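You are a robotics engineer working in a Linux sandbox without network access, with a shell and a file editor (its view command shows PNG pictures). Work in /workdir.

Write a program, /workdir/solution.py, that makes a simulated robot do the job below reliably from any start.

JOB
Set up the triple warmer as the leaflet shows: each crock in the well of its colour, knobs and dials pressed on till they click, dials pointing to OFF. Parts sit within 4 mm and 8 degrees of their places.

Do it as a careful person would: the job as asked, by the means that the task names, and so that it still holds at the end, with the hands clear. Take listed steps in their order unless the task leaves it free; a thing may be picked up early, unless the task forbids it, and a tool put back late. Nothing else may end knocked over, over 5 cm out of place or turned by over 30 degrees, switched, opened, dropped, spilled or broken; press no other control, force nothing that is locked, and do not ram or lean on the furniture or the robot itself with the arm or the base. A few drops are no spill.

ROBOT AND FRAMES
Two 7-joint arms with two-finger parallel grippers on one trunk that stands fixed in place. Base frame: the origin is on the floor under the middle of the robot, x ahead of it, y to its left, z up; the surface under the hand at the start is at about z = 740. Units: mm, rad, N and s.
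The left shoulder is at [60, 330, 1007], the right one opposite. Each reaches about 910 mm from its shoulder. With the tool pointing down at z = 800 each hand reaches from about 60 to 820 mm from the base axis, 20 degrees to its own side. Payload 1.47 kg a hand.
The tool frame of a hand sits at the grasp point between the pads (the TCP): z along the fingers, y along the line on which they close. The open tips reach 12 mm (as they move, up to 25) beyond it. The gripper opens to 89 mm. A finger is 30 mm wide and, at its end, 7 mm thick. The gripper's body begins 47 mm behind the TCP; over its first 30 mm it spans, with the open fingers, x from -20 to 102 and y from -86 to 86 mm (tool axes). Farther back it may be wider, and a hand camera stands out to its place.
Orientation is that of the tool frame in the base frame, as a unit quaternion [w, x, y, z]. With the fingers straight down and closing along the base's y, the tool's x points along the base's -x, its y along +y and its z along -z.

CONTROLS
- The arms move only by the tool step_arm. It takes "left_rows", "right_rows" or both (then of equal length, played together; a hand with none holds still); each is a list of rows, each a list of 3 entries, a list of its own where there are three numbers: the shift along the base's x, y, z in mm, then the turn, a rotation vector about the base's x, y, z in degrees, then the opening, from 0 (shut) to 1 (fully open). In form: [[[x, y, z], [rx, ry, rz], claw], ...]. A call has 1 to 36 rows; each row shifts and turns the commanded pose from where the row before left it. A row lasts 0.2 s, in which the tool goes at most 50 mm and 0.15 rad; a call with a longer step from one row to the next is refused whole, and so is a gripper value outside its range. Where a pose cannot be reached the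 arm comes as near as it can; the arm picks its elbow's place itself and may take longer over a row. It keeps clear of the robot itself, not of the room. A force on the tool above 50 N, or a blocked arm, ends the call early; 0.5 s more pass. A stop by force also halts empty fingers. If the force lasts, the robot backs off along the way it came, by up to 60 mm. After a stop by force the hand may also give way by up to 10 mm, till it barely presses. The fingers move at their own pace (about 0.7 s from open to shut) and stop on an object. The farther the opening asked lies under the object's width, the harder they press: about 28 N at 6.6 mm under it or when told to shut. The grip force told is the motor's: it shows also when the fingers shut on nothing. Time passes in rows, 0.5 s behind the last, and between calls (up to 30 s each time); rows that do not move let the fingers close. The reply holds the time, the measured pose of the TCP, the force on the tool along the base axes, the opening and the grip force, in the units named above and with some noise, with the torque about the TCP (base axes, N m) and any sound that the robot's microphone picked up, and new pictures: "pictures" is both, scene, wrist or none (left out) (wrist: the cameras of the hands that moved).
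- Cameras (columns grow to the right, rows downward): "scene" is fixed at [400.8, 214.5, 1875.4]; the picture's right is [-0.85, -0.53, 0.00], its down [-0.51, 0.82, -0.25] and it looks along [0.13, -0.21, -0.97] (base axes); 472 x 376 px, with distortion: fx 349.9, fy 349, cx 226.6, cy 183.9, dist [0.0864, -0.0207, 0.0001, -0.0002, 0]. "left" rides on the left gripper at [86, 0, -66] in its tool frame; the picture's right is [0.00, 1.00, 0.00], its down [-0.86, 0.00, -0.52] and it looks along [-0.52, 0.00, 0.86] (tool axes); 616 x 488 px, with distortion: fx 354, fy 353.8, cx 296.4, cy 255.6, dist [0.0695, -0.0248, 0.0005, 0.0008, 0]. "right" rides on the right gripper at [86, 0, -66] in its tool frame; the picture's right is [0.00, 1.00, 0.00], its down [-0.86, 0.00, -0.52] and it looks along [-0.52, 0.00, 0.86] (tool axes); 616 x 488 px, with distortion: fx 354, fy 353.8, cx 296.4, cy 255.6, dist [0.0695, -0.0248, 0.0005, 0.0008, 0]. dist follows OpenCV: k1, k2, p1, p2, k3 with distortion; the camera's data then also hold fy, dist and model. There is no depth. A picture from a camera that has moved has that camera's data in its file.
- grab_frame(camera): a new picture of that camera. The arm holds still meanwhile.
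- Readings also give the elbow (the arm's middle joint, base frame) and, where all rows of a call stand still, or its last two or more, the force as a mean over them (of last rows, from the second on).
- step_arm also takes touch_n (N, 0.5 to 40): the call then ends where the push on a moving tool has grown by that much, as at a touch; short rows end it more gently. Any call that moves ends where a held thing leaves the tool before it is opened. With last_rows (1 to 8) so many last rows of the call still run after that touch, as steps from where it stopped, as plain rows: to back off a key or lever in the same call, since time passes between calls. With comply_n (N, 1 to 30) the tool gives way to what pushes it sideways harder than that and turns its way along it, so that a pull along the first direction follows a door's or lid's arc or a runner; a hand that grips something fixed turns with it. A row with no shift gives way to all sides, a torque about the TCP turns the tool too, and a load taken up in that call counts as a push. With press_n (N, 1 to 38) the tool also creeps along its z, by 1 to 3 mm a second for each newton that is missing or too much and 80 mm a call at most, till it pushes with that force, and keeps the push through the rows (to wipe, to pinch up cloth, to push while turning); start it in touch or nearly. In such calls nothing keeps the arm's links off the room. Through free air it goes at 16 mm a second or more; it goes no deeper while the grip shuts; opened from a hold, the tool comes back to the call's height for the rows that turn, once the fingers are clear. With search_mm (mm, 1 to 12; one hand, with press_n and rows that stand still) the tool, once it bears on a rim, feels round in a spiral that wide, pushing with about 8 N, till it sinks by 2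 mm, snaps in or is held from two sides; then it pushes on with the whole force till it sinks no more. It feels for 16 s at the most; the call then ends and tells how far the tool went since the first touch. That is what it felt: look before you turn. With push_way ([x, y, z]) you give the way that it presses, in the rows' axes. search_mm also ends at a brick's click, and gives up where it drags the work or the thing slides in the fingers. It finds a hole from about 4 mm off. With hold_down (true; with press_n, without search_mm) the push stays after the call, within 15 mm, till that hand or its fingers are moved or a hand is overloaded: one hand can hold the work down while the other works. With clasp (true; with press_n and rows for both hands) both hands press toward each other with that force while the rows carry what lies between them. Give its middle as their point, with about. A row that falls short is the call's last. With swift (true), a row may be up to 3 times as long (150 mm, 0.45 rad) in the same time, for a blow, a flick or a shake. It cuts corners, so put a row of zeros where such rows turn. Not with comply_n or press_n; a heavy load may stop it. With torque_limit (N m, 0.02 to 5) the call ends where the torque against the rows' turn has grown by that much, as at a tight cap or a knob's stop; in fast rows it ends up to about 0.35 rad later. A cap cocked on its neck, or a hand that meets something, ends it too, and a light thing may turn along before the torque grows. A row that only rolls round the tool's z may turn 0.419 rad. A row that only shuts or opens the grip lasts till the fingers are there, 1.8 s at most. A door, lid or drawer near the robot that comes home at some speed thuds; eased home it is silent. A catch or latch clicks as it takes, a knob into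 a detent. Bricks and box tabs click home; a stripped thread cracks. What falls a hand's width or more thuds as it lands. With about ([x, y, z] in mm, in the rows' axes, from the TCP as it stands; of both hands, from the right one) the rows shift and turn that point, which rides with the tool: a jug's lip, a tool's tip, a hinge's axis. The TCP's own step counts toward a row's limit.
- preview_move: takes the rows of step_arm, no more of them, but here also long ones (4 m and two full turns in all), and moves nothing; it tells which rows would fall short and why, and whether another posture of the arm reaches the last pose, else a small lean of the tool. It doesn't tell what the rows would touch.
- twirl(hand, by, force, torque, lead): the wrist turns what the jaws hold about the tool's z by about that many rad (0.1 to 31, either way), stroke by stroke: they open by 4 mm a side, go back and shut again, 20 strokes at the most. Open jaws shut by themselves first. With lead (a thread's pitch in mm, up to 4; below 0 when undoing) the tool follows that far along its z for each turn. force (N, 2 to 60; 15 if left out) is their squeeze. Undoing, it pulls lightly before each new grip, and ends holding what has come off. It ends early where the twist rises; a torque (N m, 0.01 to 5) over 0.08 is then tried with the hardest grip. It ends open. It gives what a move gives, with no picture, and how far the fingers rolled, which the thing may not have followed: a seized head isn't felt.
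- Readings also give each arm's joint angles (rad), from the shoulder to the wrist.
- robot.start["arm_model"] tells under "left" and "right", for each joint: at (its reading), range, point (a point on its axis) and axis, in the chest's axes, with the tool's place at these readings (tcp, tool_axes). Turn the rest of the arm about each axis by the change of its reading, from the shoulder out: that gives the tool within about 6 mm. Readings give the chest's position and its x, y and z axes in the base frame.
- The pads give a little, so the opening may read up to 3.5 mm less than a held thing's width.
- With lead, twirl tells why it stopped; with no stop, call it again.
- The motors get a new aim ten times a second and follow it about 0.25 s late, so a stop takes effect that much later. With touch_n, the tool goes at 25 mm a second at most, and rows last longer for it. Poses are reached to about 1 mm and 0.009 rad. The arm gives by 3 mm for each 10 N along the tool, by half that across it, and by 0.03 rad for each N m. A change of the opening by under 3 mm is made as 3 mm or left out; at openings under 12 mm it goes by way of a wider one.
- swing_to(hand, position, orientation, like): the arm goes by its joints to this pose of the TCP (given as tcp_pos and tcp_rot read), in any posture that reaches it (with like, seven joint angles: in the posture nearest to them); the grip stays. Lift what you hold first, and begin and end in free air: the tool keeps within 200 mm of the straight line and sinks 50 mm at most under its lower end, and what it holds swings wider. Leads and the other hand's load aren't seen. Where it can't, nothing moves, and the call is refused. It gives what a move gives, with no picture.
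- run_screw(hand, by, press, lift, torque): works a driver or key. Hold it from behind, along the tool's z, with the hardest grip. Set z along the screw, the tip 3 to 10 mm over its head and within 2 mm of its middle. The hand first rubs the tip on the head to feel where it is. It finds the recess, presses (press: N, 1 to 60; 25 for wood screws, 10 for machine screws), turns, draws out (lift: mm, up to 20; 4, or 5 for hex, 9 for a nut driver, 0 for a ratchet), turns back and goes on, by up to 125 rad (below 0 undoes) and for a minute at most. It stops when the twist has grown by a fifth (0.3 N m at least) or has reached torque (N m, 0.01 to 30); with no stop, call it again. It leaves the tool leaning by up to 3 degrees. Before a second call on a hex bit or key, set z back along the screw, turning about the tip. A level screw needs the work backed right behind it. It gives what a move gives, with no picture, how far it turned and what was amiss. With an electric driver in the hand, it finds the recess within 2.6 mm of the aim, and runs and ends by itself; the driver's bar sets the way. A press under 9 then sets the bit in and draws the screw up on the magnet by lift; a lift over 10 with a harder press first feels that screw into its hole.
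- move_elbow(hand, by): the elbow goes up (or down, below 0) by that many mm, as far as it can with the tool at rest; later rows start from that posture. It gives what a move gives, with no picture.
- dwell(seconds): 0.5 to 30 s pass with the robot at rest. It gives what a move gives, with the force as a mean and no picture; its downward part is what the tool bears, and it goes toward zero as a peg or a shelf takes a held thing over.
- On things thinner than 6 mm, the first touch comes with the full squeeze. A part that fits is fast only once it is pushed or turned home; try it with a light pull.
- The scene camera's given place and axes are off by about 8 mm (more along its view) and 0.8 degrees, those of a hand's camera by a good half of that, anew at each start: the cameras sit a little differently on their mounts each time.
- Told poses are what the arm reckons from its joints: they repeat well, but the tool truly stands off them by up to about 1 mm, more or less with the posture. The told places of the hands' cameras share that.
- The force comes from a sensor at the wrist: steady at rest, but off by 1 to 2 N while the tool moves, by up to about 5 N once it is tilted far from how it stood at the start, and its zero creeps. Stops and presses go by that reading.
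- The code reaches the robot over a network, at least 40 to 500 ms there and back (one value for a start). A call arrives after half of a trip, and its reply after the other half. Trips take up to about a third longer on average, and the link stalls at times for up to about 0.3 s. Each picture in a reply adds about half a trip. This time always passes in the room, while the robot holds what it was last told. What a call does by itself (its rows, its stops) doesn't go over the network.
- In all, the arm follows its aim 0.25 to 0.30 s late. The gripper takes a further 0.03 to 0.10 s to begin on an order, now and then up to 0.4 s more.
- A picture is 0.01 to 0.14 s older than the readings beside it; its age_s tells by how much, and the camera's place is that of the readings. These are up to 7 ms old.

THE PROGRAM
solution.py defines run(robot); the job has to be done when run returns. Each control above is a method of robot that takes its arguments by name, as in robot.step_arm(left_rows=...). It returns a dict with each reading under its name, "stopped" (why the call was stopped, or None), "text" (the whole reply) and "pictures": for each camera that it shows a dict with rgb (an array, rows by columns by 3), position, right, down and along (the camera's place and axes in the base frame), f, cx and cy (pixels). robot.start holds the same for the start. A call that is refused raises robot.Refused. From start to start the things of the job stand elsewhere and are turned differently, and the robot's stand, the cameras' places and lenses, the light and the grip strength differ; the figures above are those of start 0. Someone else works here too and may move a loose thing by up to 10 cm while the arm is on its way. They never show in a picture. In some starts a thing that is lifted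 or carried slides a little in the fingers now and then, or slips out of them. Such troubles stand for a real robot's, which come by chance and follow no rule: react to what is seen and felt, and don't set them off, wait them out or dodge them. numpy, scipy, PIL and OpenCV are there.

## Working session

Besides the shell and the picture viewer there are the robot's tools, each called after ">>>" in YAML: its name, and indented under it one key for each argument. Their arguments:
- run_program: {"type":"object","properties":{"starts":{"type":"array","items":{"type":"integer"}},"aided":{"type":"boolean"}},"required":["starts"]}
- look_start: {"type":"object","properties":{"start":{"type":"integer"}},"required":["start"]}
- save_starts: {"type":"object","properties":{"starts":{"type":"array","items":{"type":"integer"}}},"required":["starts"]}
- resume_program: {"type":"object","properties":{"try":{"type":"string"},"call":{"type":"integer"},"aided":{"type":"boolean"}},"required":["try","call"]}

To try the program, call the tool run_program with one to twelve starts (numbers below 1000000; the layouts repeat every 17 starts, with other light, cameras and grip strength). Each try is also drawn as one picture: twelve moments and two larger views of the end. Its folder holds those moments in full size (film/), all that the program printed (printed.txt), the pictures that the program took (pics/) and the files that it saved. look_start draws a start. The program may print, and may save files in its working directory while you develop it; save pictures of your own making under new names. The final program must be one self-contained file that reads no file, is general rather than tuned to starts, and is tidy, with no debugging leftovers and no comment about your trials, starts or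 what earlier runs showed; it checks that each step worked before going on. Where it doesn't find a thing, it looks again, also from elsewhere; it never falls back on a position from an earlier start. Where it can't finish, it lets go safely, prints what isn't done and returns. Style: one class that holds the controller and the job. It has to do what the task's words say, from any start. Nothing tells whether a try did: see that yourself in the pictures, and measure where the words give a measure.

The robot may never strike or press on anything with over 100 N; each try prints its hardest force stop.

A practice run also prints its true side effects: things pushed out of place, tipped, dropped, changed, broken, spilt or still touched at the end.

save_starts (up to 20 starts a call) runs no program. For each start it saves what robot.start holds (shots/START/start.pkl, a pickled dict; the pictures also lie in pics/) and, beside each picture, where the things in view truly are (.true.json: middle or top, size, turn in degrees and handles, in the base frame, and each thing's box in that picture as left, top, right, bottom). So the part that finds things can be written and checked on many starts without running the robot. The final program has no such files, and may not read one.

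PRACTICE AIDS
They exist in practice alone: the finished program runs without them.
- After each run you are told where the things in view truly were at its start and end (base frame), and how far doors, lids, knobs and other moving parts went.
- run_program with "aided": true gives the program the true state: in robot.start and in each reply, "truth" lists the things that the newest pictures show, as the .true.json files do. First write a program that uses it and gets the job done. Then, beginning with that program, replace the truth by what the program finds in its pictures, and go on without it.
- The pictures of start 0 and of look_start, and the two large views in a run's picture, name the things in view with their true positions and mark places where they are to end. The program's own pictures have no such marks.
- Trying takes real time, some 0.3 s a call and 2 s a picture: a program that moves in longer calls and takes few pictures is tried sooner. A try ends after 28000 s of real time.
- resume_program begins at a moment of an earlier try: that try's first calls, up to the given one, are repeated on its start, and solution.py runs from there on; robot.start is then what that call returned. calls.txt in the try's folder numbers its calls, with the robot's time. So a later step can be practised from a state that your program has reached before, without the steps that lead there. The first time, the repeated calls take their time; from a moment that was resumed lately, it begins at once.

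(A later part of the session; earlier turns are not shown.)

```bash
cd /workdir && cat src/g_job.py | head -520
```

```text
# ---------------------------------------------------------------------------------------------
# The controller and the job
# ---------------------------------------------------------------------------------------------

MOST_TRIES = 10
LEAST_SUPPORT = 0.36


class Setback(Exception):
    """A step went wrong; it may work when tried again after a new look."""


class WarmerSetup:
    def __init__(self, robot):
        self.robot = robot
        self.readings = dict(robot.start)
        self.claw = dict.fromkeys(HANDS, 1.0)
        self.mount = dict.fromkeys(HANDS)
        self.lens = {}
        self.away = set(HANDS)
        self.load = None
        self.deck, self.deck_lost = None, False
        self.parts, self.seats = [], list_seats()
        self.board, self.ridges, self.reserved = None, [], []
        self.snapped = False
        self.floors = [(shift(z=140) @ TABLE[0], TABLE[1])]
        self.fixtures = [(shift(y=490), WALL_SOLID)]

    # ----- The robot -------------------------------------------------------------------------

    def command(self, control, **arguments):
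        reply = getattr(self.robot, control)(**arguments)
        self.readings.update(reply)
        self.snapped |= "heard: snap" in reply["text"]
        return reply

    def tool(self, hand):
        pose = shift(*self.readings[hand + "_tcp_pos"])
        pose[:3, :3] = Rotation.from_quat(np.roll(self.readings[hand + "_tcp_rot"], -1)).as_matrix()
        return pose

    def joints(self, hand):
        return np.array(self.readings[hand + "_joint angles"])

    def opening(self, hand):
        return self.readings[hand + "_opening"]

    def force(self, hand):
        return np.array(self.readings[hand + "_contact_force"])

    def step(self, hand, offset=(0, 0, 0), rotation=(0, 0, 0), rows=1, **options):
        row = [(np.array(offset) / rows).tolist(), (np.array(rotation) / rows).tolist(), self.claw[hand]]
        reply = self.command("step_arm", **{hand + "_rows": [row] * rows}, **options)
        self.check_load(hand)
        return reply

    def glide(self, hand, goal, speed=100.0, **options):
        """Moves in a straight line; tells whether something stopped the move."""
        here = self.tool(hand)
        offset, rotation = spot(goal) - spot(here), untwist(goal @ inverse(here))[3:]
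        rows = np.ceil(max(np.linalg.norm(offset) / (0.2 * speed), np.linalg.norm(rotation) / 4))
        return bool(self.step(hand, offset, rotation, int(np.clip(rows, 1, 36)), **options)["stopped"])

    def set_opening(self, hand, opening):
        claw = float(np.clip(opening / FULL_OPENING, 0, 1))
        if claw != self.claw[hand]:
            self.claw[hand] = claw
            self.step(hand)

    def check_load(self, hand):
        if self.load and (self.opening(hand) < max(self.load.width - 6, self.load.width / 2)
                          or "left the tool" in str(self.readings["stopped"])):
            part, self.load = self.load.part, None
            part.lost_at = spot(self.tool(hand))
            raise Setback(f"the {part.kind} slipped out of the fingers")

    def swing(self, hand, goal, joints):
        reply = self.command("swing_to", hand=hand, position=spot(goal).tolist(), like=joints.tolist(),
                             orientation=np.roll(Rotation.from_matrix(goal[:3, :3]).as_quat(), 1).tolist())
        self.check_load(hand)
        if "left the tool" in str(reply["stopped"]):
            self.swing(hand, goal, joints)
        elif reply["stopped"]:
            raise Setback(f"the {hand} arm was stopped on its way: {reply['stopped']}")

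    def travel(self, hand, goal):
        """Swings through free air, by way of higher poses where the direct way isn't clear."""
        for other in self.away - {hand}:
            self.park(other)
        self.away.add(hand)
        self.route(hand, goal)

    def park(self, hand):
        self.route(hand, parked(hand))
        self.away.discard(hand)

    def route(self, hand, goal):
        """Swings to a pose; where that fails, it tries again from a little higher and by a detour."""
        middles = [[], [posture(hand, parked(hand))[0]]]
        for _ in range(6):
            way = self.best_way(hand, goal, middles)
            try:
                for stop in way:
                    for joints in swing_stops(hand, self.joints(hand), stop):
                        self.swing(hand, goal if joints is way[-1] else arm_frames(hand, joints)[2], joints)
                if way:
                    return
            except self.robot.Refused:
                if self.tool(hand)[2, 3] < 980:
                    self.glide(hand, shift(z=35) @ self.tool(hand), 25, touch_n=5)
            middles = [[joints] for joints in detours(hand, 3)]
        raise Setback(f"the {hand} arm found no way")

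    def best_way(self, hand, goal, middles):
        """The joint angles at the stops of a clear way to a pose through one of these middles; none if there is no way."""
        ends = start, end = np.array([self.joints(hand), posture(hand, goal)[0]])
        if not middles[0] and self.room(hand, np.linspace(start, end, 30)).min() > 25:
            return [end]
        end_places, end_gaps = spot(arm_frames(hand, ends)[2]), self.room(hand, ends)
        firsts, lasts = ([[]] + [[stop] for stop in raised(hand, joints)] for joints in ends)
        best, least_cost = [], np.inf
        for first, middle, last in itertools.product(firsts, middles, lasts):
            way = first + middle + last + [end]
            path = np.vstack([np.linspace(a, b, 25) for a, b in zip([start] + way, way)])
            places, gaps = spot(arm_frames(hand, path)[2]), self.room(hand, path)
            wanted = (end_gaps + 0.2 * np.linalg.norm(places[:, None] - end_places, axis=2)).min(1, initial=5) - 1
            shortfall = np.max(wanted - gaps, initial=0)
            cost = len(way) - min(gaps.min(), 25) / 3 - gaps.mean() / 5 + bool(self.load) * places[:, 2].max() / 50
            if shortfall < 6 and cost + 10 * shortfall < least_cost:
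                best, least_cost = way, cost + 10 * shortfall
        return best

    def room(self, hand, joints):
        """How far the arm, its gripper and its load stay from everything, at each set of joint angles."""
        balls = padded_gripper(self.opening(hand))
        if self.load:
            hull = carry(self.load.pose, SHAPES[self.load.part.kind].hull)
            balls = np.vstack([balls, np.c_[hull, np.zeros(len(hull))]])
        solids = self.floors + self.obstacles(hand, self.load and self.load.part)
        return np.minimum(clearance(carry(arm_frames(hand, joints)[2], balls[:, :3]), balls[:, 3], solids, 40.0),
                          clearance(*arm_balls(hand, joints), solids, 40.0))

    def look(self, hand):
        picture = self.command("grab_frame", camera=hand)["pictures"][hand]
        self.lens[hand] = make_view(picture, hand, self.tool(hand), self.opening(hand), self.mount[hand])
        return self.lens[hand]

    # ----- What is where ---------------------------------------------------------------------

    def screens(self, without=None):
        """The warmer and the parts as obstacles, each where it was last seen."""
        things = [(part.pose, SHAPES[part.kind].solid) for part in self.parts
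                  if part is not without and part.lost_at is None]
        return things + self.ridges + ([] if self.deck is None else [(self.deck, warmer_solid)])

    def obstacles(self, hand, without=None):
        other = -SIDE[hand]
        idle_arm = (shift(y=330 * other), box((0, 440), (-70, 70), (1055, 1500)))
        pedestals = [(shift(*SHOULDER[side]), PEDESTAL_SOLID) for side in HANDS]
        return self.screens(without) + self.fixtures + self.reserved + pedestals + [idle_arm]

    def floor_levels(self, place, radius):
        """Heights of the surfaces that lie within a radius of a place."""
        points = np.vstack([circle(radius)[0], circle(radius / 2)[0], [0, 0, 0]]) + [place[0], place[1], TABLE_Z + 5]
        heights = np.full(len(points), TABLE_Z)
        for pose, solid in self.floors[1:] + [(self.deck, WARMER_BLOCK)]:
            heights[solid(carry(inverse(pose), points)) < 0] = pose[2, 3]
        return np.unique(heights)

    def on_warmer(self, part):
        place = middle_of(part.kind, part.pose)
        return place[2] > TABLE_Z + 20 and WARMER_BLOCK(spot(inverse(self.deck), *place) * [1, 1, 0]) < 8

    def open_views(self, hand, tools):
        """Those tool poses that the arm can take with room to spare, and the strain of each."""
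        joints, strain = posture(hand, tools)
        good = np.isfinite(strain) & (joints[:, 5] > 0)
        good[good] = self.room(hand, joints[good]) > 12
        return tools[good], strain[good] + 0.15 * np.abs(joints[good, 6])

    def eyes_at(self, hand, tools):
        return tools @ inverse(self.lens[hand].tool) @ self.lens[hand].eye

    def coverage(self, hand, eyes, points):
        """How well a camera at each of these poses would show each point, from 0 to 1."""
        view = Record(**{**vars(self.lens[hand]), "eye": np.eye(4)})
        free = cv2.erode(view.free, np.ones((21, 21), np.uint8))
        return sample(free, project(view, carry(inverse(eyes), points)))

    def tour(self, hand, tools):
        """Takes a picture from each of these poses, always going on to the nearest."""
        tools, views = list(tools), []
        self.set_opening(hand, 0)
        while tools:
            distances = np.abs(posture(hand, np.array(tools))[0] - self.joints(hand)).max(1)
            self.travel(hand, tools.pop(distances.argmin()))
            views.append(self.look(hand))
        return views

    def find_warmer(self):
        for x, y in ((520, 120), (520, -120), (430, 0), (600, 0), (520, 280), (520, -280)):
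            hand = "left" if y > 0 else "right"
            deck = locate_deck(*self.tour(hand, [shift(x, y, 1090) @ turn("y", -38) @ POINT_DOWN]))
            if deck is not None:
                return deck
        raise Setback("the warmer wasn't found")

    def move_deck(self, deck):
        for seat in self.seats:
            if seat.part:
                seat.part.pose = deck @ inverse(self.deck) @ seat.part.pose
        self.deck = deck

    def calibrate_camera(self, hand):
        """Finds the camera's error on its mount from views of the deck that differ as much as they can."""
        target = spot(self.deck, y=60 * SIDE[hand])
        tools, costs = self.open_views(hand, viewpoints(target, 240, range(-165, 166, 15), range(-15, 61, 15), (31, 16)))
        costs = 0.4 * costs + np.maximum(angle_between(spot(tools, *CAMERA_AT) - target, UP) - 40, 0) / 20
        chosen = [costs.argmin()]
        while len(chosen) < 6:
            novelty = np.linalg.norm(tools[:, None, :3, :3] - tools[chosen, :3, :3], axis=(2, 3)).min(1)
            chosen.append(np.argmax(novelty - costs))
        views = self.tour(hand, tools[chosen])
        best = max((calibrate(self.deck @ shift(x, y), views) for x in (0, -9, 9) for y in (0, -9, 9)),
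                   key=lambda result: result.support)
        if best.support < 0.6:
            raise Setback(f"the {hand} camera's pictures don't match the warmer")
        self.deck, self.mount[hand] = best.deck, best.mount

    def scan(self, hand, middle, half, most):
        """Takes pictures from above until they cover a part of the table."""
        points = plan_grid((middle[0], middle[1], TABLE_Z + 35), half, 25).reshape(-1, 3)
        targets = plan_grid((middle[0], middle[1], TABLE_Z + 15), half, 70) + np.random.uniform(0, 50, 3) * [1, 1, 0]
        tools, costs = self.open_views(hand, viewpoints(targets, 380, range(-90, 91, 30), (20, 35, 50), (31,)))
        if not len(tools):
            return []
        self.set_opening(hand, 0)
        eyes = self.eyes_at(hand, tools)
        steepness = np.clip((48 - angle_between(spot(eyes)[:, None] - points, UP)) / 20, 0, 1)
        quality, seen, chosen = self.coverage(hand, eyes, points) * steepness, np.zeros(len(points)), []
        while len(chosen) < most and (len(chosen) < 2 or np.mean(0.2 ** seen) > 0.05):
            chosen.append(np.argmax(quality @ 0.2 ** seen / (1 + 0.3 * costs)))
            seen += quality[chosen[-1]]
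            costs[np.linalg.norm(spot(eyes) - spot(eyes[chosen[-1]]), axis=1) < 100] += 5
        return self.tour(hand, tools[chosen])

    def side_of_table(self, hand):
        return spot(self.deck) + [-45, 285 * SIDE[hand], 0], (265, 290)

    def scan_side(self, hand):
        return self.scan(hand, *self.side_of_table(hand), 7)

    def survey(self):
        self.deck = self.find_warmer()
        self.fixtures = [(shift(y=self.deck[1, 3] + 595), WALL_SOLID),
                         (self.deck @ shift(160, 0, -DECK_HEIGHT), box((0, 300), (-300, 300), (0, 300)))]
        views = []
        for hand in sorted(HANDS, key=lambda hand: hand not in self.away):
            self.calibrate_camera(hand)
            views += self.scan_side(hand)
        self.map_table(views)
        self.parts = []
        for attempt in range(3):
            self.find_parts(views)
            if not self.missing():
                return self.name_crocks()
            views = [view for hand in HANDS for view in self.scan_side(hand)]
        raise Setback("not found: " + ", ".join(self.missing()))

    def map_table(self, views):
        """Places the mats, the slotted board, the leaflet and the wall."""
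        top, low = (plan_of(views, self.deck, TABLE_Z + height) for height in (BOARD_HEIGHT, 0))
        x, y, _ = np.moveaxis(carry(inverse(self.deck), top.grid), -1, 0)
        mats = [locate_flat(top, views, MAT, (side * y > 280) & (np.abs(x) < 200)) for side in (1, -1)]
        self.board = locate_flat(top, views, BOARD, (x < -130) & (x > -280) & (np.abs(y) < 150))
        flats = [(pose, MAT_SOLID) for pose in mats] + [(self.board, BOARD_SOLID)]
        self.floors = [TABLE] + [flat for flat in flats if flat[0] is not None]
        self.ridges = [(self.board @ shift(x, y), RIDGE_SOLID) for x in (-6.5, 6.5) for y in HOLDERS if self.board is not None]
        leaflet = locate_leaflet(low, (x > 130) & (np.abs(y) < 150))
        leaflet = self.fixtures[-1] if leaflet is None else (leaflet @ turn("y", LEAFLET_LEAN), LEAFLET_SOLID)
        wall = shift(y=locate_side(low, self.deck, 1))
        self.fixtures = [(wall, WALL_SOLID), (wall, SILL_SOLID), leaflet]

    def missing(self):
        found = [part.kind for part in self.parts if part.lost_at is None]
        return [kind for kind in SEATING if found.count(kind) < sum(seat.kind == kind for seat in self.seats)]

    def sightings(self, views):
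        """Matches in these pictures for the parts that are missing, the large ones first."""
        for cue, kinds in (("crock", ["crock"]), ("lid", ["lid"]), ("holder", ["rest"]),
                           ("small", ["dial", "knob", "cup", "rest"])):
            if not set(kinds) & set(self.missing()):
                continue
            if cue == "holder":
                places = [] if self.board is None else [spot(self.board, y=offset) for offset in HOLDERS]
            else:
                places = likely_places(cue, views, self.deck)
            for place in itertools.islice(filter(self.is_open, places), 30):
                matches = [self.match(kind, views, place) for kind in kinds if kind in self.missing()]
                yield from sorted(filter(None, matches), key=lambda match: -match.support)[:1]

    def find_parts(self, views):
        for match in self.sightings(views):
            part = Record(kind=match.kind, pose=match.pose, shade=match.shade, colour=None, lost_at=None, places=[], tries=0)
            self.parts += [part] * (not self.on_warmer(part))

    def name_crocks(self):
        crocks = [part for part in self.parts if part.kind == "crock"]
        for crock, colour in zip(sorted(crocks, key=lambda crock: -redness(crock.shade)), STATIONS):
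            crock.colour = colour

    def is_open(self, place):
        """Whether a place lies on the table, off the leaflet and off the parts that are known."""
        x, y, _ = spot(inverse(self.deck), *place)
        point = np.array([[place[0], place[1], TABLE_Z + 15]])
        others = [part for part in self.parts if part.lost_at is None]
        return (-310 < x < 300 and abs(y) < 600 and clearance(point, np.zeros(1), self.fixtures) > 0 and all(
            np.linalg.norm((middle_of(part.kind, part.pose) - place)[:2]) > SHAPES[part.kind].radius for part in others))

    def is_credible(self, match, without=None):
        """Whether the pictures bear a match out, and it is neither a known part nor reaches into something."""
        hull, middle = carry(match.pose, SHAPES[match.kind].hull), middle_of(match.kind, match.pose)
        twins = [part for part in self.parts if part.kind == match.kind and part is not without and part.lost_at is None]
        return (match.support > LEAST_SUPPORT
                and clearance(hull, np.zeros(len(hull)), self.screens(without) + self.floors) > -6
                and all(np.linalg.norm(middle_of(part.kind, part.pose) - middle) > 12 for part in twins))

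    def match(self, kind, views, place, without=None):
        """The best match of a kind of part that rests on a level surface near a place, if it is credible."""
        views = [view for view in views if sample(view.free, project(view, place[None]))[0] > 0.5]
        views = sorted(views, key=lambda view: np.linalg.norm(spot(view.eye) - place))[:4]
        if not views:
            return None
        screens, reach = self.screens(without), 27 if kind == "cup" else 12
        match = hunt(kind, views, place, reach, self.floor_levels(place, reach + SHAPES[kind].radius), screens)
        match.shade = shade(kind, match.pose, views)
        return match if self.is_credible(match, without) and (without or colour_suits(kind, match.shade)) else None

    def comb(self, kind, views, middle, half=(97, 97)):
        """Matches of a part at any attitude around a place, the best first; the edges of known things don't count."""
        known = [(self.deck, deck_outline)] + [(part.pose, SHAPES[part.kind].outline) for part in self.parts
                                               if part.lost_at is None]
        screens = self.screens()
        views = [without_outlines(view, known, screens) for view in views]
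        places = np.vstack([plan_grid((middle[0], middle[1], TABLE_Z + CUBE * level), half, CUBE).reshape(-1, 3)
                            for level in (0.5, 1.5, 2.5)])
        gaps = clearance(places[:, None], np.zeros(1), screens + self.floors, 200.0)
        places = places[gaps < CUBE / 2 + np.hypot(SHAPES[kind].radius, SHAPES[kind].height / 2)]
        matches = [refined(kind, pose, views, screens) for pose in rummage(kind, views, places, screens)[:50]]
        matches = [polished(match, views, screens) for match in distinct(matches)[:5]]
        return [Record(**vars(match), shade=shade(kind, match.pose, views))
                for match in distinct(matches) if self.is_credible(match)][:3]

    def views_around(self, place):
        points = plan_grid((place[0], place[1], TABLE_Z + 30), (91, 91), 45).reshape(-1, 3)
        points[WARMER_BLOCK(carry(inverse(self.deck), points)) < 0, 2] += DECK_HEIGHT - 20
        return self.views_of(points, 5, (270, 330), self.screens(), nearest_hand(place))

    def search(self, part):
        """Matches for a lost part: around where it was lost, then on the whole table, then on and by the warmer."""
        views = self.views_around(part.lost_at)
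        yield from self.comb(part.kind, views, part.lost_at)
        yield from self.sightings(views)
        for hand in sorted(HANDS, key=lambda hand: hand != nearest_hand(part.lost_at)):
            views = self.scan_side(hand)
            yield from self.sightings(views)
            yield from self.comb(part.kind, views, *self.side_of_table(hand))
        places = carry(self.deck, [(x, y, 0) for x in (-110, 90) for y in (-200, 0, 200)])
        for place in sorted(places, key=lambda place: np.linalg.norm(place - part.lost_at)):
            yield from self.comb(part.kind, self.views_around(place), place)

    def could_be(self, part, match):
        """Whether a match has a part's kind, and a crock's colour too."""
        if match.kind == part.kind == "crock":
            crocks = [crock for crock in self.parts if crock.kind == "crock"]
            return part is min(crocks, key=lambda crock: abs(redness(crock.shade) - redness(match.shade)))
        return match.kind == part.kind

    def find_again(self, part):
        ghosts = []
        for match in self.search(part):
            if self.could_be(part, match) and all(np.linalg.norm(spot(match.pose) - ghost) > 6 for ghost in ghosts):
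                part.pose = match.pose
                if self.locate(part):
                    part.lost_at = None
                    return
                ghosts.append(spot(match.pose))
        self.parts = [other for other in self.parts if other is not part]
        raise Setback(f"the {part.kind} wasn't found again")

    def views_of(self, points, count, distances, screens, hand):
        """Takes pictures that show these points, from directions that differ."""
        target = points.mean(0)
        self.set_opening(hand, 0)
        tools = np.vstack([viewpoints(target, distance, range(-165, 166, 15), range(-30, 61, 15), (25, 10))
                           for distance in distances])
        tools, costs = self.open_views(hand, tools)
        if not len(tools):
            return []
        eyes = self.eyes_at(hand, tools)
        sights = spot(eyes) - target
        costs += 3 * (1 - self.coverage(hand, eyes, points).mean(1)) + np.linalg.norm(sights, axis=1) / 100
        costs += np.maximum(np.abs(angle_between(sights, UP) - 36) - 6, 0) / 15 + np.random.uniform(0, 0.15, len(costs))
        near = np.argsort(costs)[:60 * count]
        costs = costs[near] + [3 * (1 - in_sight(points, spot(eye), screens + self.fixtures).mean()) for eye in eyes[near]]
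        chosen = [near[costs.argmin()]]
        while len(chosen) < count:
            apart = angle_between(sights[near, None], sights[chosen]).min(1)
            chosen.append(near[np.argmin(costs + np.maximum(65 - apart, 0) / 20 + 2 * (apart < 20))])
        return self.tour(hand, tools[chosen])

    def close_views(self, part, count, hand=None):
        shape = SHAPES[part.kind]
        hull = carry(part.pose, shape.hull[::1 + len(shape.hull) // 12])
        points = np.vstack([hull, 2 * middle_of(part.kind, part.pose) - hull])
        return self.views_of(points, count, shape.radius + np.array([175, 240]), self.screens(part),
                             hand or nearest_hand(spot(part.pose)))

    def locate(self, part):
        """Brings a loose part's pose up to date from close views; tells whether it is there."""
        views = self.close_views(part, 2 if tilt_of(part.pose) < 20 and part.lost_at is None else 3)
        screens = self.screens(part)
        matches = [refined(part.kind, part.pose, views, screens), self.match(part.kind, views, middle_of(part.kind, part.pose), part)]
        match = distinct(filter(None, matches))[0]
        if match.support < 0.5 or part.lost_at is not None:
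            match = polished(match, views, screens)
        if not self.is_credible(match, part):
            return False
        part.pose = fit_part(part.kind, match.pose, views, screens, (3, 3, 3, 5, 5, 5), rounds=((3, 2, 2),))
        if tilt_of(part.pose) < LEVEL[part.kind]:
            part.pose = fit_part(part.kind, levelled(part.kind, part.pose), views, screens, (2, 2, 2, 0.01, 0.01, 2),
                                 rounds=((3, 2),))
        if part.kind == "dial" and tilt_of(part.pose) < 60:
            marked = with_pointer(part.pose, views, screens)
            part.pose = flipped("dial", part.pose) if marked is None else marked
        elif part.kind == "cup":
            part.pose = with_mouth(part.pose, views, screens)
        return True

    def measure(self, part):
        if not self.locate(part):
            part.lost_at = middle_of(part.kind, part.pose)
            raise Setback(f"the {part.kind} isn't where it was")

    def track_deck(self, view):
        """Brings the warmer's pose up to date from a picture that should show it."""
        screens = self.screens()[:-1]
        deck = fit(deck_outline, self.deck, [view], (4, 4, 1, 0.01, 0.01, 1), screens, ((12, 9, 6), (4, 3, 2, 2)))
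        self.deck_lost = support(deck_outline, deck, [view], screens) < 0.3
        if self.deck_lost:
            raise Setback("the warmer isn't where it was")
        self.move_deck(deck)

    def find_deck_again(self):
        views = self.scan(nearest_hand(spot(self.deck)), spot(self.deck), (150, 240), 4)
        yaws = heading(self.deck[:3, 0]) + np.arange(-40, 41, 1.5)
        for _, deck in match_flat(plan_of(views, self.deck, self.deck[2, 3]), DECK, yaws)[:3]:
            deck = fit(deck_outline, deck, views, (4, 4, 1, 0.01, 0.01, 1))
            if support(deck_outline, deck, views) > 0.35:
                self.move_deck(deck)
                self.deck_lost = False
                return
        raise Setback("the warmer wasn't found again")

    # ----- Planning --------------------------------------------------------------------------

    def seat_pose(self, seat):
        if not seat.carrier:
            return self.deck @ seat.offset
        return (seat.carrier.part.pose if seat.carrier.part else self.seat_pose(seat.carrier)) @ seat.offset

    def seat_goals(self, seat):
        return self.seat_pose(seat) @ {"rest": SPINS[::12], "dial": SPINS[:1]}.get(seat.kind, SPINS)

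    def plan_move(self, part, goals, goal_costs, entry=0, keep_spin=False):
        """The easiest way to take a part and bring it into one of the goal poses, or None.

        The part's spin about its own axis is free, unless it has to be kept.
        """
        spins = SPINS[::12] if part.kind == "rest" else SPINS
        if tilt_of(part.pose) > 16 and tilt_of(part.pose) < 164 and part.kind != "rest":
            spins = turn("z", heading(part.pose[2, :3])) @ SPINS[[0, 1, 2, 10, 11, 12, 13, 14, 22, 23]]
        lift, best = lift_for(entry), Record(cost=MOST_EFFORT)
        way = part.pose[:3, 2] if part.kind == "crock" else None
        for spare in (14, 6):
            for hand in sorted(HANDS, key=lambda hand: hand != nearest_hand(spot(part.pose))):
                obstacles = self.obstacles(hand, part)
                for grip in sorted(grips_of(part.kind), key=lambda grip: abs(grip.lean)):
                    balls = padded_gripper(grip.width, grip.width + spare)
                    picks = part.pose @ spins @ grip.tools[:, None]
                    taking = efforts(hand, picks, lift, balls, self.floors, obstacles, best.cost, way)
                    if way is not None and tilt_of(part.pose) > 16:
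                        taking = np.maximum(taking, efforts(hand, picks, lift, balls, self.floors, obstacles, best.cost))
                    taking += grip.costs[:, None]
                    rows = np.flatnonzero(taking.min(1) < best.cost)
                    if not len(rows):
                        continue
                    puts = (goals @ spins if keep_spin else goals) @ grip.tools[rows, None]
                    putting = goal_costs + efforts(hand, puts, lift, balls, self.floors, obstacles,
                                                   best.cost - taking.min() - np.min(goal_costs))
                    for row, put, cost in zip(rows, puts, putting):
                        j = np.argmin(cost + taking[row] * keep_spin if keep_spin else cost)
                        i = j if keep_spin else taking[row].argmin()
                        if taking[row, i] + cost[j] < best.cost:
                            best = Record(cost=taking[row, i] + cost[j], hand=hand, grip=grip, spare=spare, lift=lift,
                                          pick=picks[row, i], put=put[j], spin=spins[i], way=way)
            if hasattr(best, "hand"):
                return best
        return None

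    def plan_seating(self, part, seat):
        if tilt_of(part.pose) > (16 if part.kind in ("crock", "lid") else 6) and part.kind != "rest":
            return None
        return self.plan_move(part, self.seat_goals(seat), 0, seat.entry, keep_spin=part.kind == "dial")

    def onward_costs(self, part, poses, goals, goal_costs, entry):
        """For each of these poses of a part, how much harder than from the best one its way into a goal pose is."""
        costs = np.full(len(poses), MOST_EFFORT)
        for hand, grip in itertools.product(HANDS, grips_of(part.kind)):
            setting = lift_for(entry), padded_gripper(grip.width, grip.width + 10), self.floors, self.obstacles(hand, part)
```

```bash
cd /workdir && sed -n 520,872p src/g_job.py
```

```text
            setting = lift_for(entry), padded_gripper(grip.width, grip.width + 10), self.floors, self.obstacles(hand, part)
            picks, puts = poses[:, None] @ SPINS[::12] @ grip.tools[:, None, None], goals @ grip.tools[:, None]
            rough = grip.costs + efforts(hand, picks[:, ::7], *setting).min((1, 2))
            if np.isfinite(rough).any():
                row = np.argmin(rough + efforts(hand, puts[:, ::2 * (len(goals) // 40) + 1], *setting).min(1))
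                putting = grip.costs[row] + np.min(goal_costs + efforts(hand, puts[row], *setting))
                costs = np.minimum(costs, putting + efforts(hand, picks[row], *setting, MOST_EFFORT - putting).min(1))
        return np.minimum(costs - costs.min(), 6)

    def free_places(self, part):
        """Level places on the table with room around them, as poses, and their costs."""
        radius = SHAPES[part.kind].radius
        points = plan_grid(spot(self.deck, -20), (175, 540), 20).reshape(-1, 3)
        column = points[:, None] * [1, 1, 0] + [(0, 0, TABLE_Z + z) for z in (14, 30, 60)]
        gaps = clearance(column, np.zeros(3), self.screens(part) + self.fixtures, 110.0) - radius
        reach = np.min([np.linalg.norm((points - SHOULDER[hand])[:, :2], axis=1) for hand in HANDS], 0)
        costs = np.where(gaps > 15, (np.maximum(80 - gaps, 0) / 35) ** 2 + ((reach - 450) / 160) ** 2, np.inf)
        x, y, _ = carry(inverse(self.deck), points).T
        costs[(x > 70) & (np.abs(y) < 290)] = np.inf
        places, place_costs = list(part.places), []
        for index in np.argsort(costs):
            if len(place_costs) == 8 or costs[index] > 8:
                break
            if all(np.linalg.norm((points[index] - other)[:2]) > 55 for other in places):
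                levels = self.floor_levels(points[index], radius + 18)
                if len(levels) == 1:
                    places.append(np.r_[points[index, :2], levels[0]])
                    place_costs.append(costs[index])
        return np.reshape(places[len(part.places):], (-1, 3)), np.array(place_costs)

    def plan_relay(self, part):
        """A move that sets a part down where it is easy to go on from: upright if it can be, else on its side."""
        places, place_costs = self.free_places(part)
        seat = next(seat for seat in self.seats if suits(part, seat) and not seat.part)
        goals, costs, entry = self.seat_goals(seat), 0, seat.entry
        for tilts in map(np.array, RELAY_TILTS[part.kind] if len(places) else ()):
            lying = tilts[0] > 0
            stances = shift(z=2 * lying) @ stance(part.kind, tilts[:, None], np.arange(0, 360, 30.0))
            poses = shift(*places.T)[:, None] @ stances[:, None]
            onward = self.onward_costs(part, poses[0].reshape(-1, 4, 4), goals, costs, entry).reshape(len(places), -1)
            onward = onward if lying else onward.min(1, keepdims=True) + 0 * onward
            costs = np.tile((np.abs(tilts - tilts[0])[:, None, None] / 15 + place_costs[:, None] + onward).ravel(), 2)
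            goals, entry = np.vstack([poses.reshape(-1, 4, 4) @ spin for spin in SPINS[::12]]), 0
            move = self.plan_move(part, goals, costs - costs.min())
            if move:
                return move
        return None

    # ----- Handling --------------------------------------------------------------------------

    def pick_up(self, part, move):
        hand, kind = move.hand, part.kind
        grasp = inverse(part.pose) @ move.pick
        self.travel(hand, lifted(move.pick, move.lift, move.way))
        self.set_opening(hand, move.grip.width + move.spare)
        self.confirm(part, self.look(hand))
        self.glide(hand, lifted(part.pose @ grasp, move.lift - 10, move.way))
        self.glide(hand, part.pose @ grasp, 25, touch_n=5)
        if np.linalg.norm(spot(self.tool(hand)) - spot(part.pose @ grasp)) > 3:
            self.back_off(hand, move.way)
            raise Setback(f"the fingers met something on the way to the {kind}")
        self.set_opening(hand, 0)
        if abs(self.opening(hand) - move.grip.width + 1) > 4 or self.opening(hand) < 2:
            self.set_opening(hand, move.grip.width + move.spare)
            self.back_off(hand, move.way)
            raise Setback(f"the fingers didn't close on the {kind} as they should")
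        self.load = Record(part=part, move=move, width=self.opening(hand), site=move.spin @ move.grip.site,
                           pose=inverse(self.tool(hand)) @ part.pose, origin=part.pose)
        self.load.pose[1, 3] -= spot(self.load.pose @ self.load.site)[1]
        if self.glide(hand, shift(z=move.lift) @ self.tool(hand), 60):
            raise Setback(f"the {kind} didn't come free")

    def confirm(self, part, view):
        """Checks in a last picture that a part hasn't moved, and takes over its exact place."""
        screens = self.screens(part)
        pose = fit_part(part.kind, part.pose, [view], screens, (3, 3, 0.3, 0.3, 0.3, 1.5), rounds=((8, 5, 3), (2, 2)))
        outline = SHAPES[part.kind].outline
        if len(seen_outline(outline, part.pose, view, screens)[0]) < 15:
            return
        if np.linalg.norm(spot(pose) - spot(part.pose)) > 4 or support(outline, pose, [view], screens) < 0.25:
            raise Setback(f"the {part.kind} has moved")
        part.pose = pose

    def back_off(self, hand, way=None):
        self.glide(hand, lifted(self.tool(hand), 55, way), 60)

    def let_go(self, hand):
        load, self.load = self.load, None
        load.part.pose = self.tool(hand) @ load.pose
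        self.set_opening(hand, load.width + load.move.spare)
        self.back_off(hand)

    def see_load(self, view):
        """Brings the held part's pose in the hand up to date; where it doesn't match, the part may have slid."""
        load, kind = self.load, self.load.part.kind
        screens, expected = self.screens(load.part), view.tool @ load.pose
        pivot = shift(*spot(expected @ load.site)) @ turn("z", heading(view.tool[:3, 1]) - 90)
        overhang = np.sign(spot(inverse(pivot) @ expected)[1]) * (kind == "crock")
        slack = (2, 1, 2, 3, 4, 3) if overhang else (2, 0.4, 2, 0.6, 4, 0.6)

        def fitted(aside, drop, lean, sag):
            start = pivot @ twist((aside, 0, -drop, -sag * overhang, lean, 0)) @ inverse(pivot) @ expected
            pose = fit_part(kind, start, [view], screens, slack, pivot)
            return support(SHAPES[kind].outline, pose, [view], screens) - 0.04 * bool(aside or drop or lean), pose

        options = [fitted(0, 0, 0, 0)]
        if options[0][0] < (0.62 if overhang else 0.5):
            slides = itertools.product((0, 4, -4), (0, 4, 8), (0, 10, -10), (0, 4, 8) if overhang else (0,))
            options += [fitted(*slide) for slide in slides]
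        score, pose = max(options, key=lambda option: option[0])
        if score > 0.25:
            marked = with_pointer(pose, [view], screens) if kind == "dial" else None
            load.pose = inverse(view.tool) @ (pose if marked is None else marked)
        load.part.pose = view.tool @ load.pose

    def see_seat(self, hand, seat):
        """Takes a picture and brings the load, the warmer and what carries the seat up to date."""
        view = self.look(hand)
        if self.load:
            self.see_load(view)
        self.track_deck(view)
        self.see_carrier(seat, [view])
        return view

    def see_carrier(self, seat, views):
        """Follows the crock or lid that carries a seat; it has some play in its own seat."""
        if seat.carrier:
            base = seat.carrier.part
            starts = [base.pose, *(self.seat_pose(seat.carrier) @ NUDGES)][:8 if base.kind == "lid" else 1]
            base.pose = best_fit(base.kind, starts, views, self.screens(base), (2, 2, 0.5, 0.2, 0.2, 0.01))[0]

    def seated_tool(self, hand, seat):
        """The tool pose that puts the held part into its seat with the least turning."""
        pose = self.seat_pose(seat)
        spin = heading((inverse(pose) @ self.tool(hand) @ self.load.pose)[:3, 0])
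        spin = {"dial": 0, "rest": 180 * round(spin / 180)}.get(seat.kind, spin)
        return pose @ turn("z", spin) @ inverse(self.load.pose)

    def lower(self, hand, goal, entry):
        """Lowers the held part until it touches; tells whether it got into its seat."""
        self.glide(hand, shift(z=-5) @ goal, 12, touch_n=4)
        return self.tool(hand)[2, 3] - goal[2, 3] < np.clip(0.4 * entry, 3.5, 8)

    def insert(self, hand, seat, move):
        """Lowers the held part into its seat; where it lands on the rim, it is tried a little to each side."""
        self.travel(hand, shift(z=move.lift) @ move.put)
        for radius in (0, 1.2, 2.4):
            for height in (seat.entry + 9, seat.entry + 4):
                self.see_seat(hand, seat)
                self.glide(hand, shift(z=height) @ self.seated_tool(hand, seat), 25, touch_n=5)
            for aside in [np.eye(4)] + [shift(*spot(turn("z", a), radius)) for a in range(0, 360, 60) if radius]:
                goal = aside @ self.seated_tool(hand, seat)
                self.glide(hand, shift(z=seat.entry + 2) @ goal, 25, touch_n=5)
                if self.lower(hand, goal, seat.entry):
                    self.let_go(hand)
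                    return
                self.glide(hand, shift(z=seat.entry + 4) @ goal, 60)
            self.glide(hand, shift(z=seat.entry + 25) @ goal, 60)
        raise Setback(f"the {seat.name} doesn't go in")

    def set_down(self, planned):
        """Sets the held part down where this tool pose was meant to bring it."""
        move, part = self.load.move, self.load.part
        hand, goal = move.hand, planned @ inverse(move.pick) @ self.load.origin
        self.travel(hand, shift(z=move.lift) @ planned)
        self.see_load(self.look(hand))
        put = goal @ inverse(self.load.pose)
        part.places.append(spot(goal))
        if not self.glide(hand, shift(z=12) @ put, 25, touch_n=3):
            self.glide(hand, shift(z=-3 if tilt_of(goal) < 45 else 0) @ put, 10, touch_n=3)
        if self.tool(hand)[2, 3] - put[2, 3] > 6:
            self.glide(hand, shift(z=move.lift) @ put, 60)
            raise Setback(f"something lies where the {part.kind} was to go")
        self.let_go(hand)

    def put_back(self):
        """Frees the hand of its part: where the part came from, or else on whatever lies below."""
        hand = self.load.move.hand
        try:
            self.set_down(self.load.move.pick)
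        except Setback as setback:
            print("While putting a part back:", setback)
            if self.load:
                self.glide(hand, shift(z=TABLE_Z - self.tool(hand)[2, 3]) @ self.tool(hand), 25, touch_n=3)
                self.let_go(hand)

    def sits_in(self, seat, views):
        """Fits a part's pose near its seat; tells whether it sits there, and a dial whether it points to OFF."""
        part, wanted = seat.part, self.seat_pose(seat)
        screens = self.screens(part)
        spin = turn("z", heading((inverse(wanted) @ part.pose)[:3, 0]))
        plays = {"rest": turn("y", (0, 3, -3)), "lid": NUDGES}.get(part.kind, NUDGES[:1])
        pose, score = best_fit(part.kind, wanted @ plays @ spin, views, screens, (1, 1, 0.5, 0.7, 0.7, 0.5))
        miss = inverse(wanted) @ pose
        if score < 0.35 or np.linalg.norm(spot(miss)) > 3.8 or tilt_of(miss) > 6:
            return False
        if part.kind == "dial":
            pose = with_pointer(pose, views, screens)
            if pose is None or abs(heading((inverse(wanted) @ pose)[:3, 0])) > (7 if seat.clicked else 4):
                return False
        part.pose = pose if part.kind == "rest" else wanted @ shift(*spot(miss)[:2]) @ turn("z", heading(miss[:3, 0]))
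        return True

    def check_seated(self, seat):
        hand = seat.hand
        if hand in self.away and self.sits_in(seat, [self.see_seat(hand, seat)]):
            return True
        views = self.close_views(seat.part, 3, hand)
        self.track_deck(views[-1])
        self.see_carrier(seat, views)
        return self.sits_in(seat, views)

    def press_home(self, seat):
        """Presses on a part's top with the edge of the closed fingertips until it snaps."""
        part = seat.part
        leans = np.array([8, -8, 16, -16, 24, 32, 40])
        tips = shift(z=SHAPES[part.kind].height) @ turn("y", -leans) @ POINT_DOWN
        touches = (SPINS[:, None] @ tips @ shift(14 * np.sign(leans), 0, -tip_reach(0))).reshape(-1, 4, 4)
        costs = {side: efforts(side, part.pose @ touches, 50, padded_gripper(0), self.floors, self.obstacles(side, part))
                 + 0.3 * (side != seat.hand) for side in HANDS}
        hand = seat.hand = min(HANDS, key=lambda side: costs[side].min())
        touch = touches[costs[hand].argmin()]
        self.travel(hand, shift(z=50) @ part.pose @ touch)
        self.set_opening(hand, 0)
        self.see_seat(hand, seat)
        self.glide(hand, shift(z=8) @ part.pose @ touch, 25, touch_n=5)
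        self.glide(hand, shift(z=-4) @ part.pose @ touch, 10, touch_n=3)
        for force in (12, 20, 28, 34, 38):
            if not self.snapped:
                self.step(hand, rows=5, press_n=force, push_way=[0, 0, -1], comply_n=2)
        for _ in range(3):
            if not self.snapped and self.force(hand)[2] < 43:
                self.step(hand, (0, 0, -1), rows=3)
        seat.clicked, seat.presses = self.snapped, seat.presses + 1
        self.back_off(hand)

    # ----- The job ---------------------------------------------------------------------------

    def loose_parts(self):
        return [part for part in self.parts if not any(part is seat.part for seat in self.seats)]

    def parts_for(self, seat):
        return [part for part in self.loose_parts() if suits(part, seat) and part.tries < MOST_TRIES]

    def relay(self, part):
        """Moves a part to a free place; tells whether there was a way."""
        move = self.plan_relay(part)
        if move:
            self.pick_up(part, move)
            self.set_down(move.put)
        return bool(move)

    def effort_to_take(self, part):
        move = self.plan_move(part, part.pose[None], 0, keep_spin=True)
        return move.cost if move else np.inf

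    def gets_shut_in(self, part):
        """Whether the parts that are seated before this one will make it much harder to take."""
        earlier = itertools.takewhile(lambda seat: seat.kind != part.kind, self.seats)
        self.reserved = [(self.seat_pose(seat), SHAPES[seat.kind].solid) for seat in earlier if not seat.carrier]
        later, self.reserved = self.effort_to_take(part), []
        return later > 3 and later > self.effort_to_take(part) + 2

    def fetch_out(self, part):
        if part.lost_at is None and self.gets_shut_in(part):
            self.measure(part)
            self.relay(part)
        return True

    def fetch(self, seat):
        """Puts a part into a seat, or else brings it or its neighbour to a better place."""
        part = min(self.parts_for(seat), key=lambda part: (part.tries // 4, not self.on_warmer(part),
                                                           np.linalg.norm(spot(part.pose) - spot(self.seat_pose(seat)))))
        part.tries += 1
        self.measure(part)
        move = self.plan_seating(part, seat)
        if move:
            self.pick_up(part, move)
            self.snapped = False
            self.insert(move.hand, seat, move)
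            seat.part, seat.hand, seat.clicked, seat.presses = part, move.hand, self.snapped, 0
        elif not self.relay(part):
            others = [other for other in self.loose_parts() if other is not part]
            neighbour = min(others, key=lambda other: np.linalg.norm(spot(other.pose) - spot(part.pose)), default=None)
            if neighbour is None or np.linalg.norm(spot(neighbour.pose) - spot(part.pose)) > 130:
                raise Setback(f"there is no way to take the {part.kind}")
            self.measure(neighbour)
            self.relay(neighbour)

    def advance(self, seat):
        """Takes one step toward filling a seat; returns True once nothing more is to be done for it."""
        stray = next((part for part in self.loose_parts()
                      if self.on_warmer(part) and not suits(part, seat) and part.tries < MOST_TRIES), None)
        if stray:
            stray.tries += 1
            self.measure(stray)
            self.relay(stray)
        elif seat.part is None:
            if not self.parts_for(seat):
                return True
            self.fetch(seat)
        elif not self.check_seated(seat):
            if not seat.clicked:
                seat.part = None
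            raise Setback(f"the {seat.name} doesn't sit right")
        elif seat.clicked or seat.kind not in PRESSED_ON:
            seat.done = True
        elif seat.presses < 3:
            self.press_home(seat)
        else:
            seat.part = None
            raise Setback(f"the {seat.name} doesn't click")
        return seat.done

    def attempt(self, step, *arguments):
        """Runs a step, once all that was lost is found, and returns its result.

        After a setback it frees the hand and returns False.
        """
        try:
            if self.deck_lost:
                self.find_deck_again()
            for part in self.parts:
                if part.lost_at is not None:
                    self.find_again(part)
            return step(*arguments)
        except Setback as setback:
            print("Setback:", setback)
            if self.load:
                self.put_back()
            return False

    def install(self, seat):
        if not seat.carrier or seat.carrier.done:
            any(self.attempt(self.advance, seat) for _ in range(24))

    def run(self):
        try:
            self.survey()
            for part in self.parts:
                any(self.attempt(self.fetch_out, part) for _ in range(3))
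            for seat in self.seats:
                self.install(seat)
        except Setback as setback:
            print("Stopped:", setback)
        for hand in list(self.away):
            self.attempt(self.park, hand)
        undone = [seat.name for seat in self.seats if not seat.done]
        print("Not done: " + ", ".join(undone) if undone else "The warmer is set up.")


def run(robot):
    WarmerSetup(robot).run()
```

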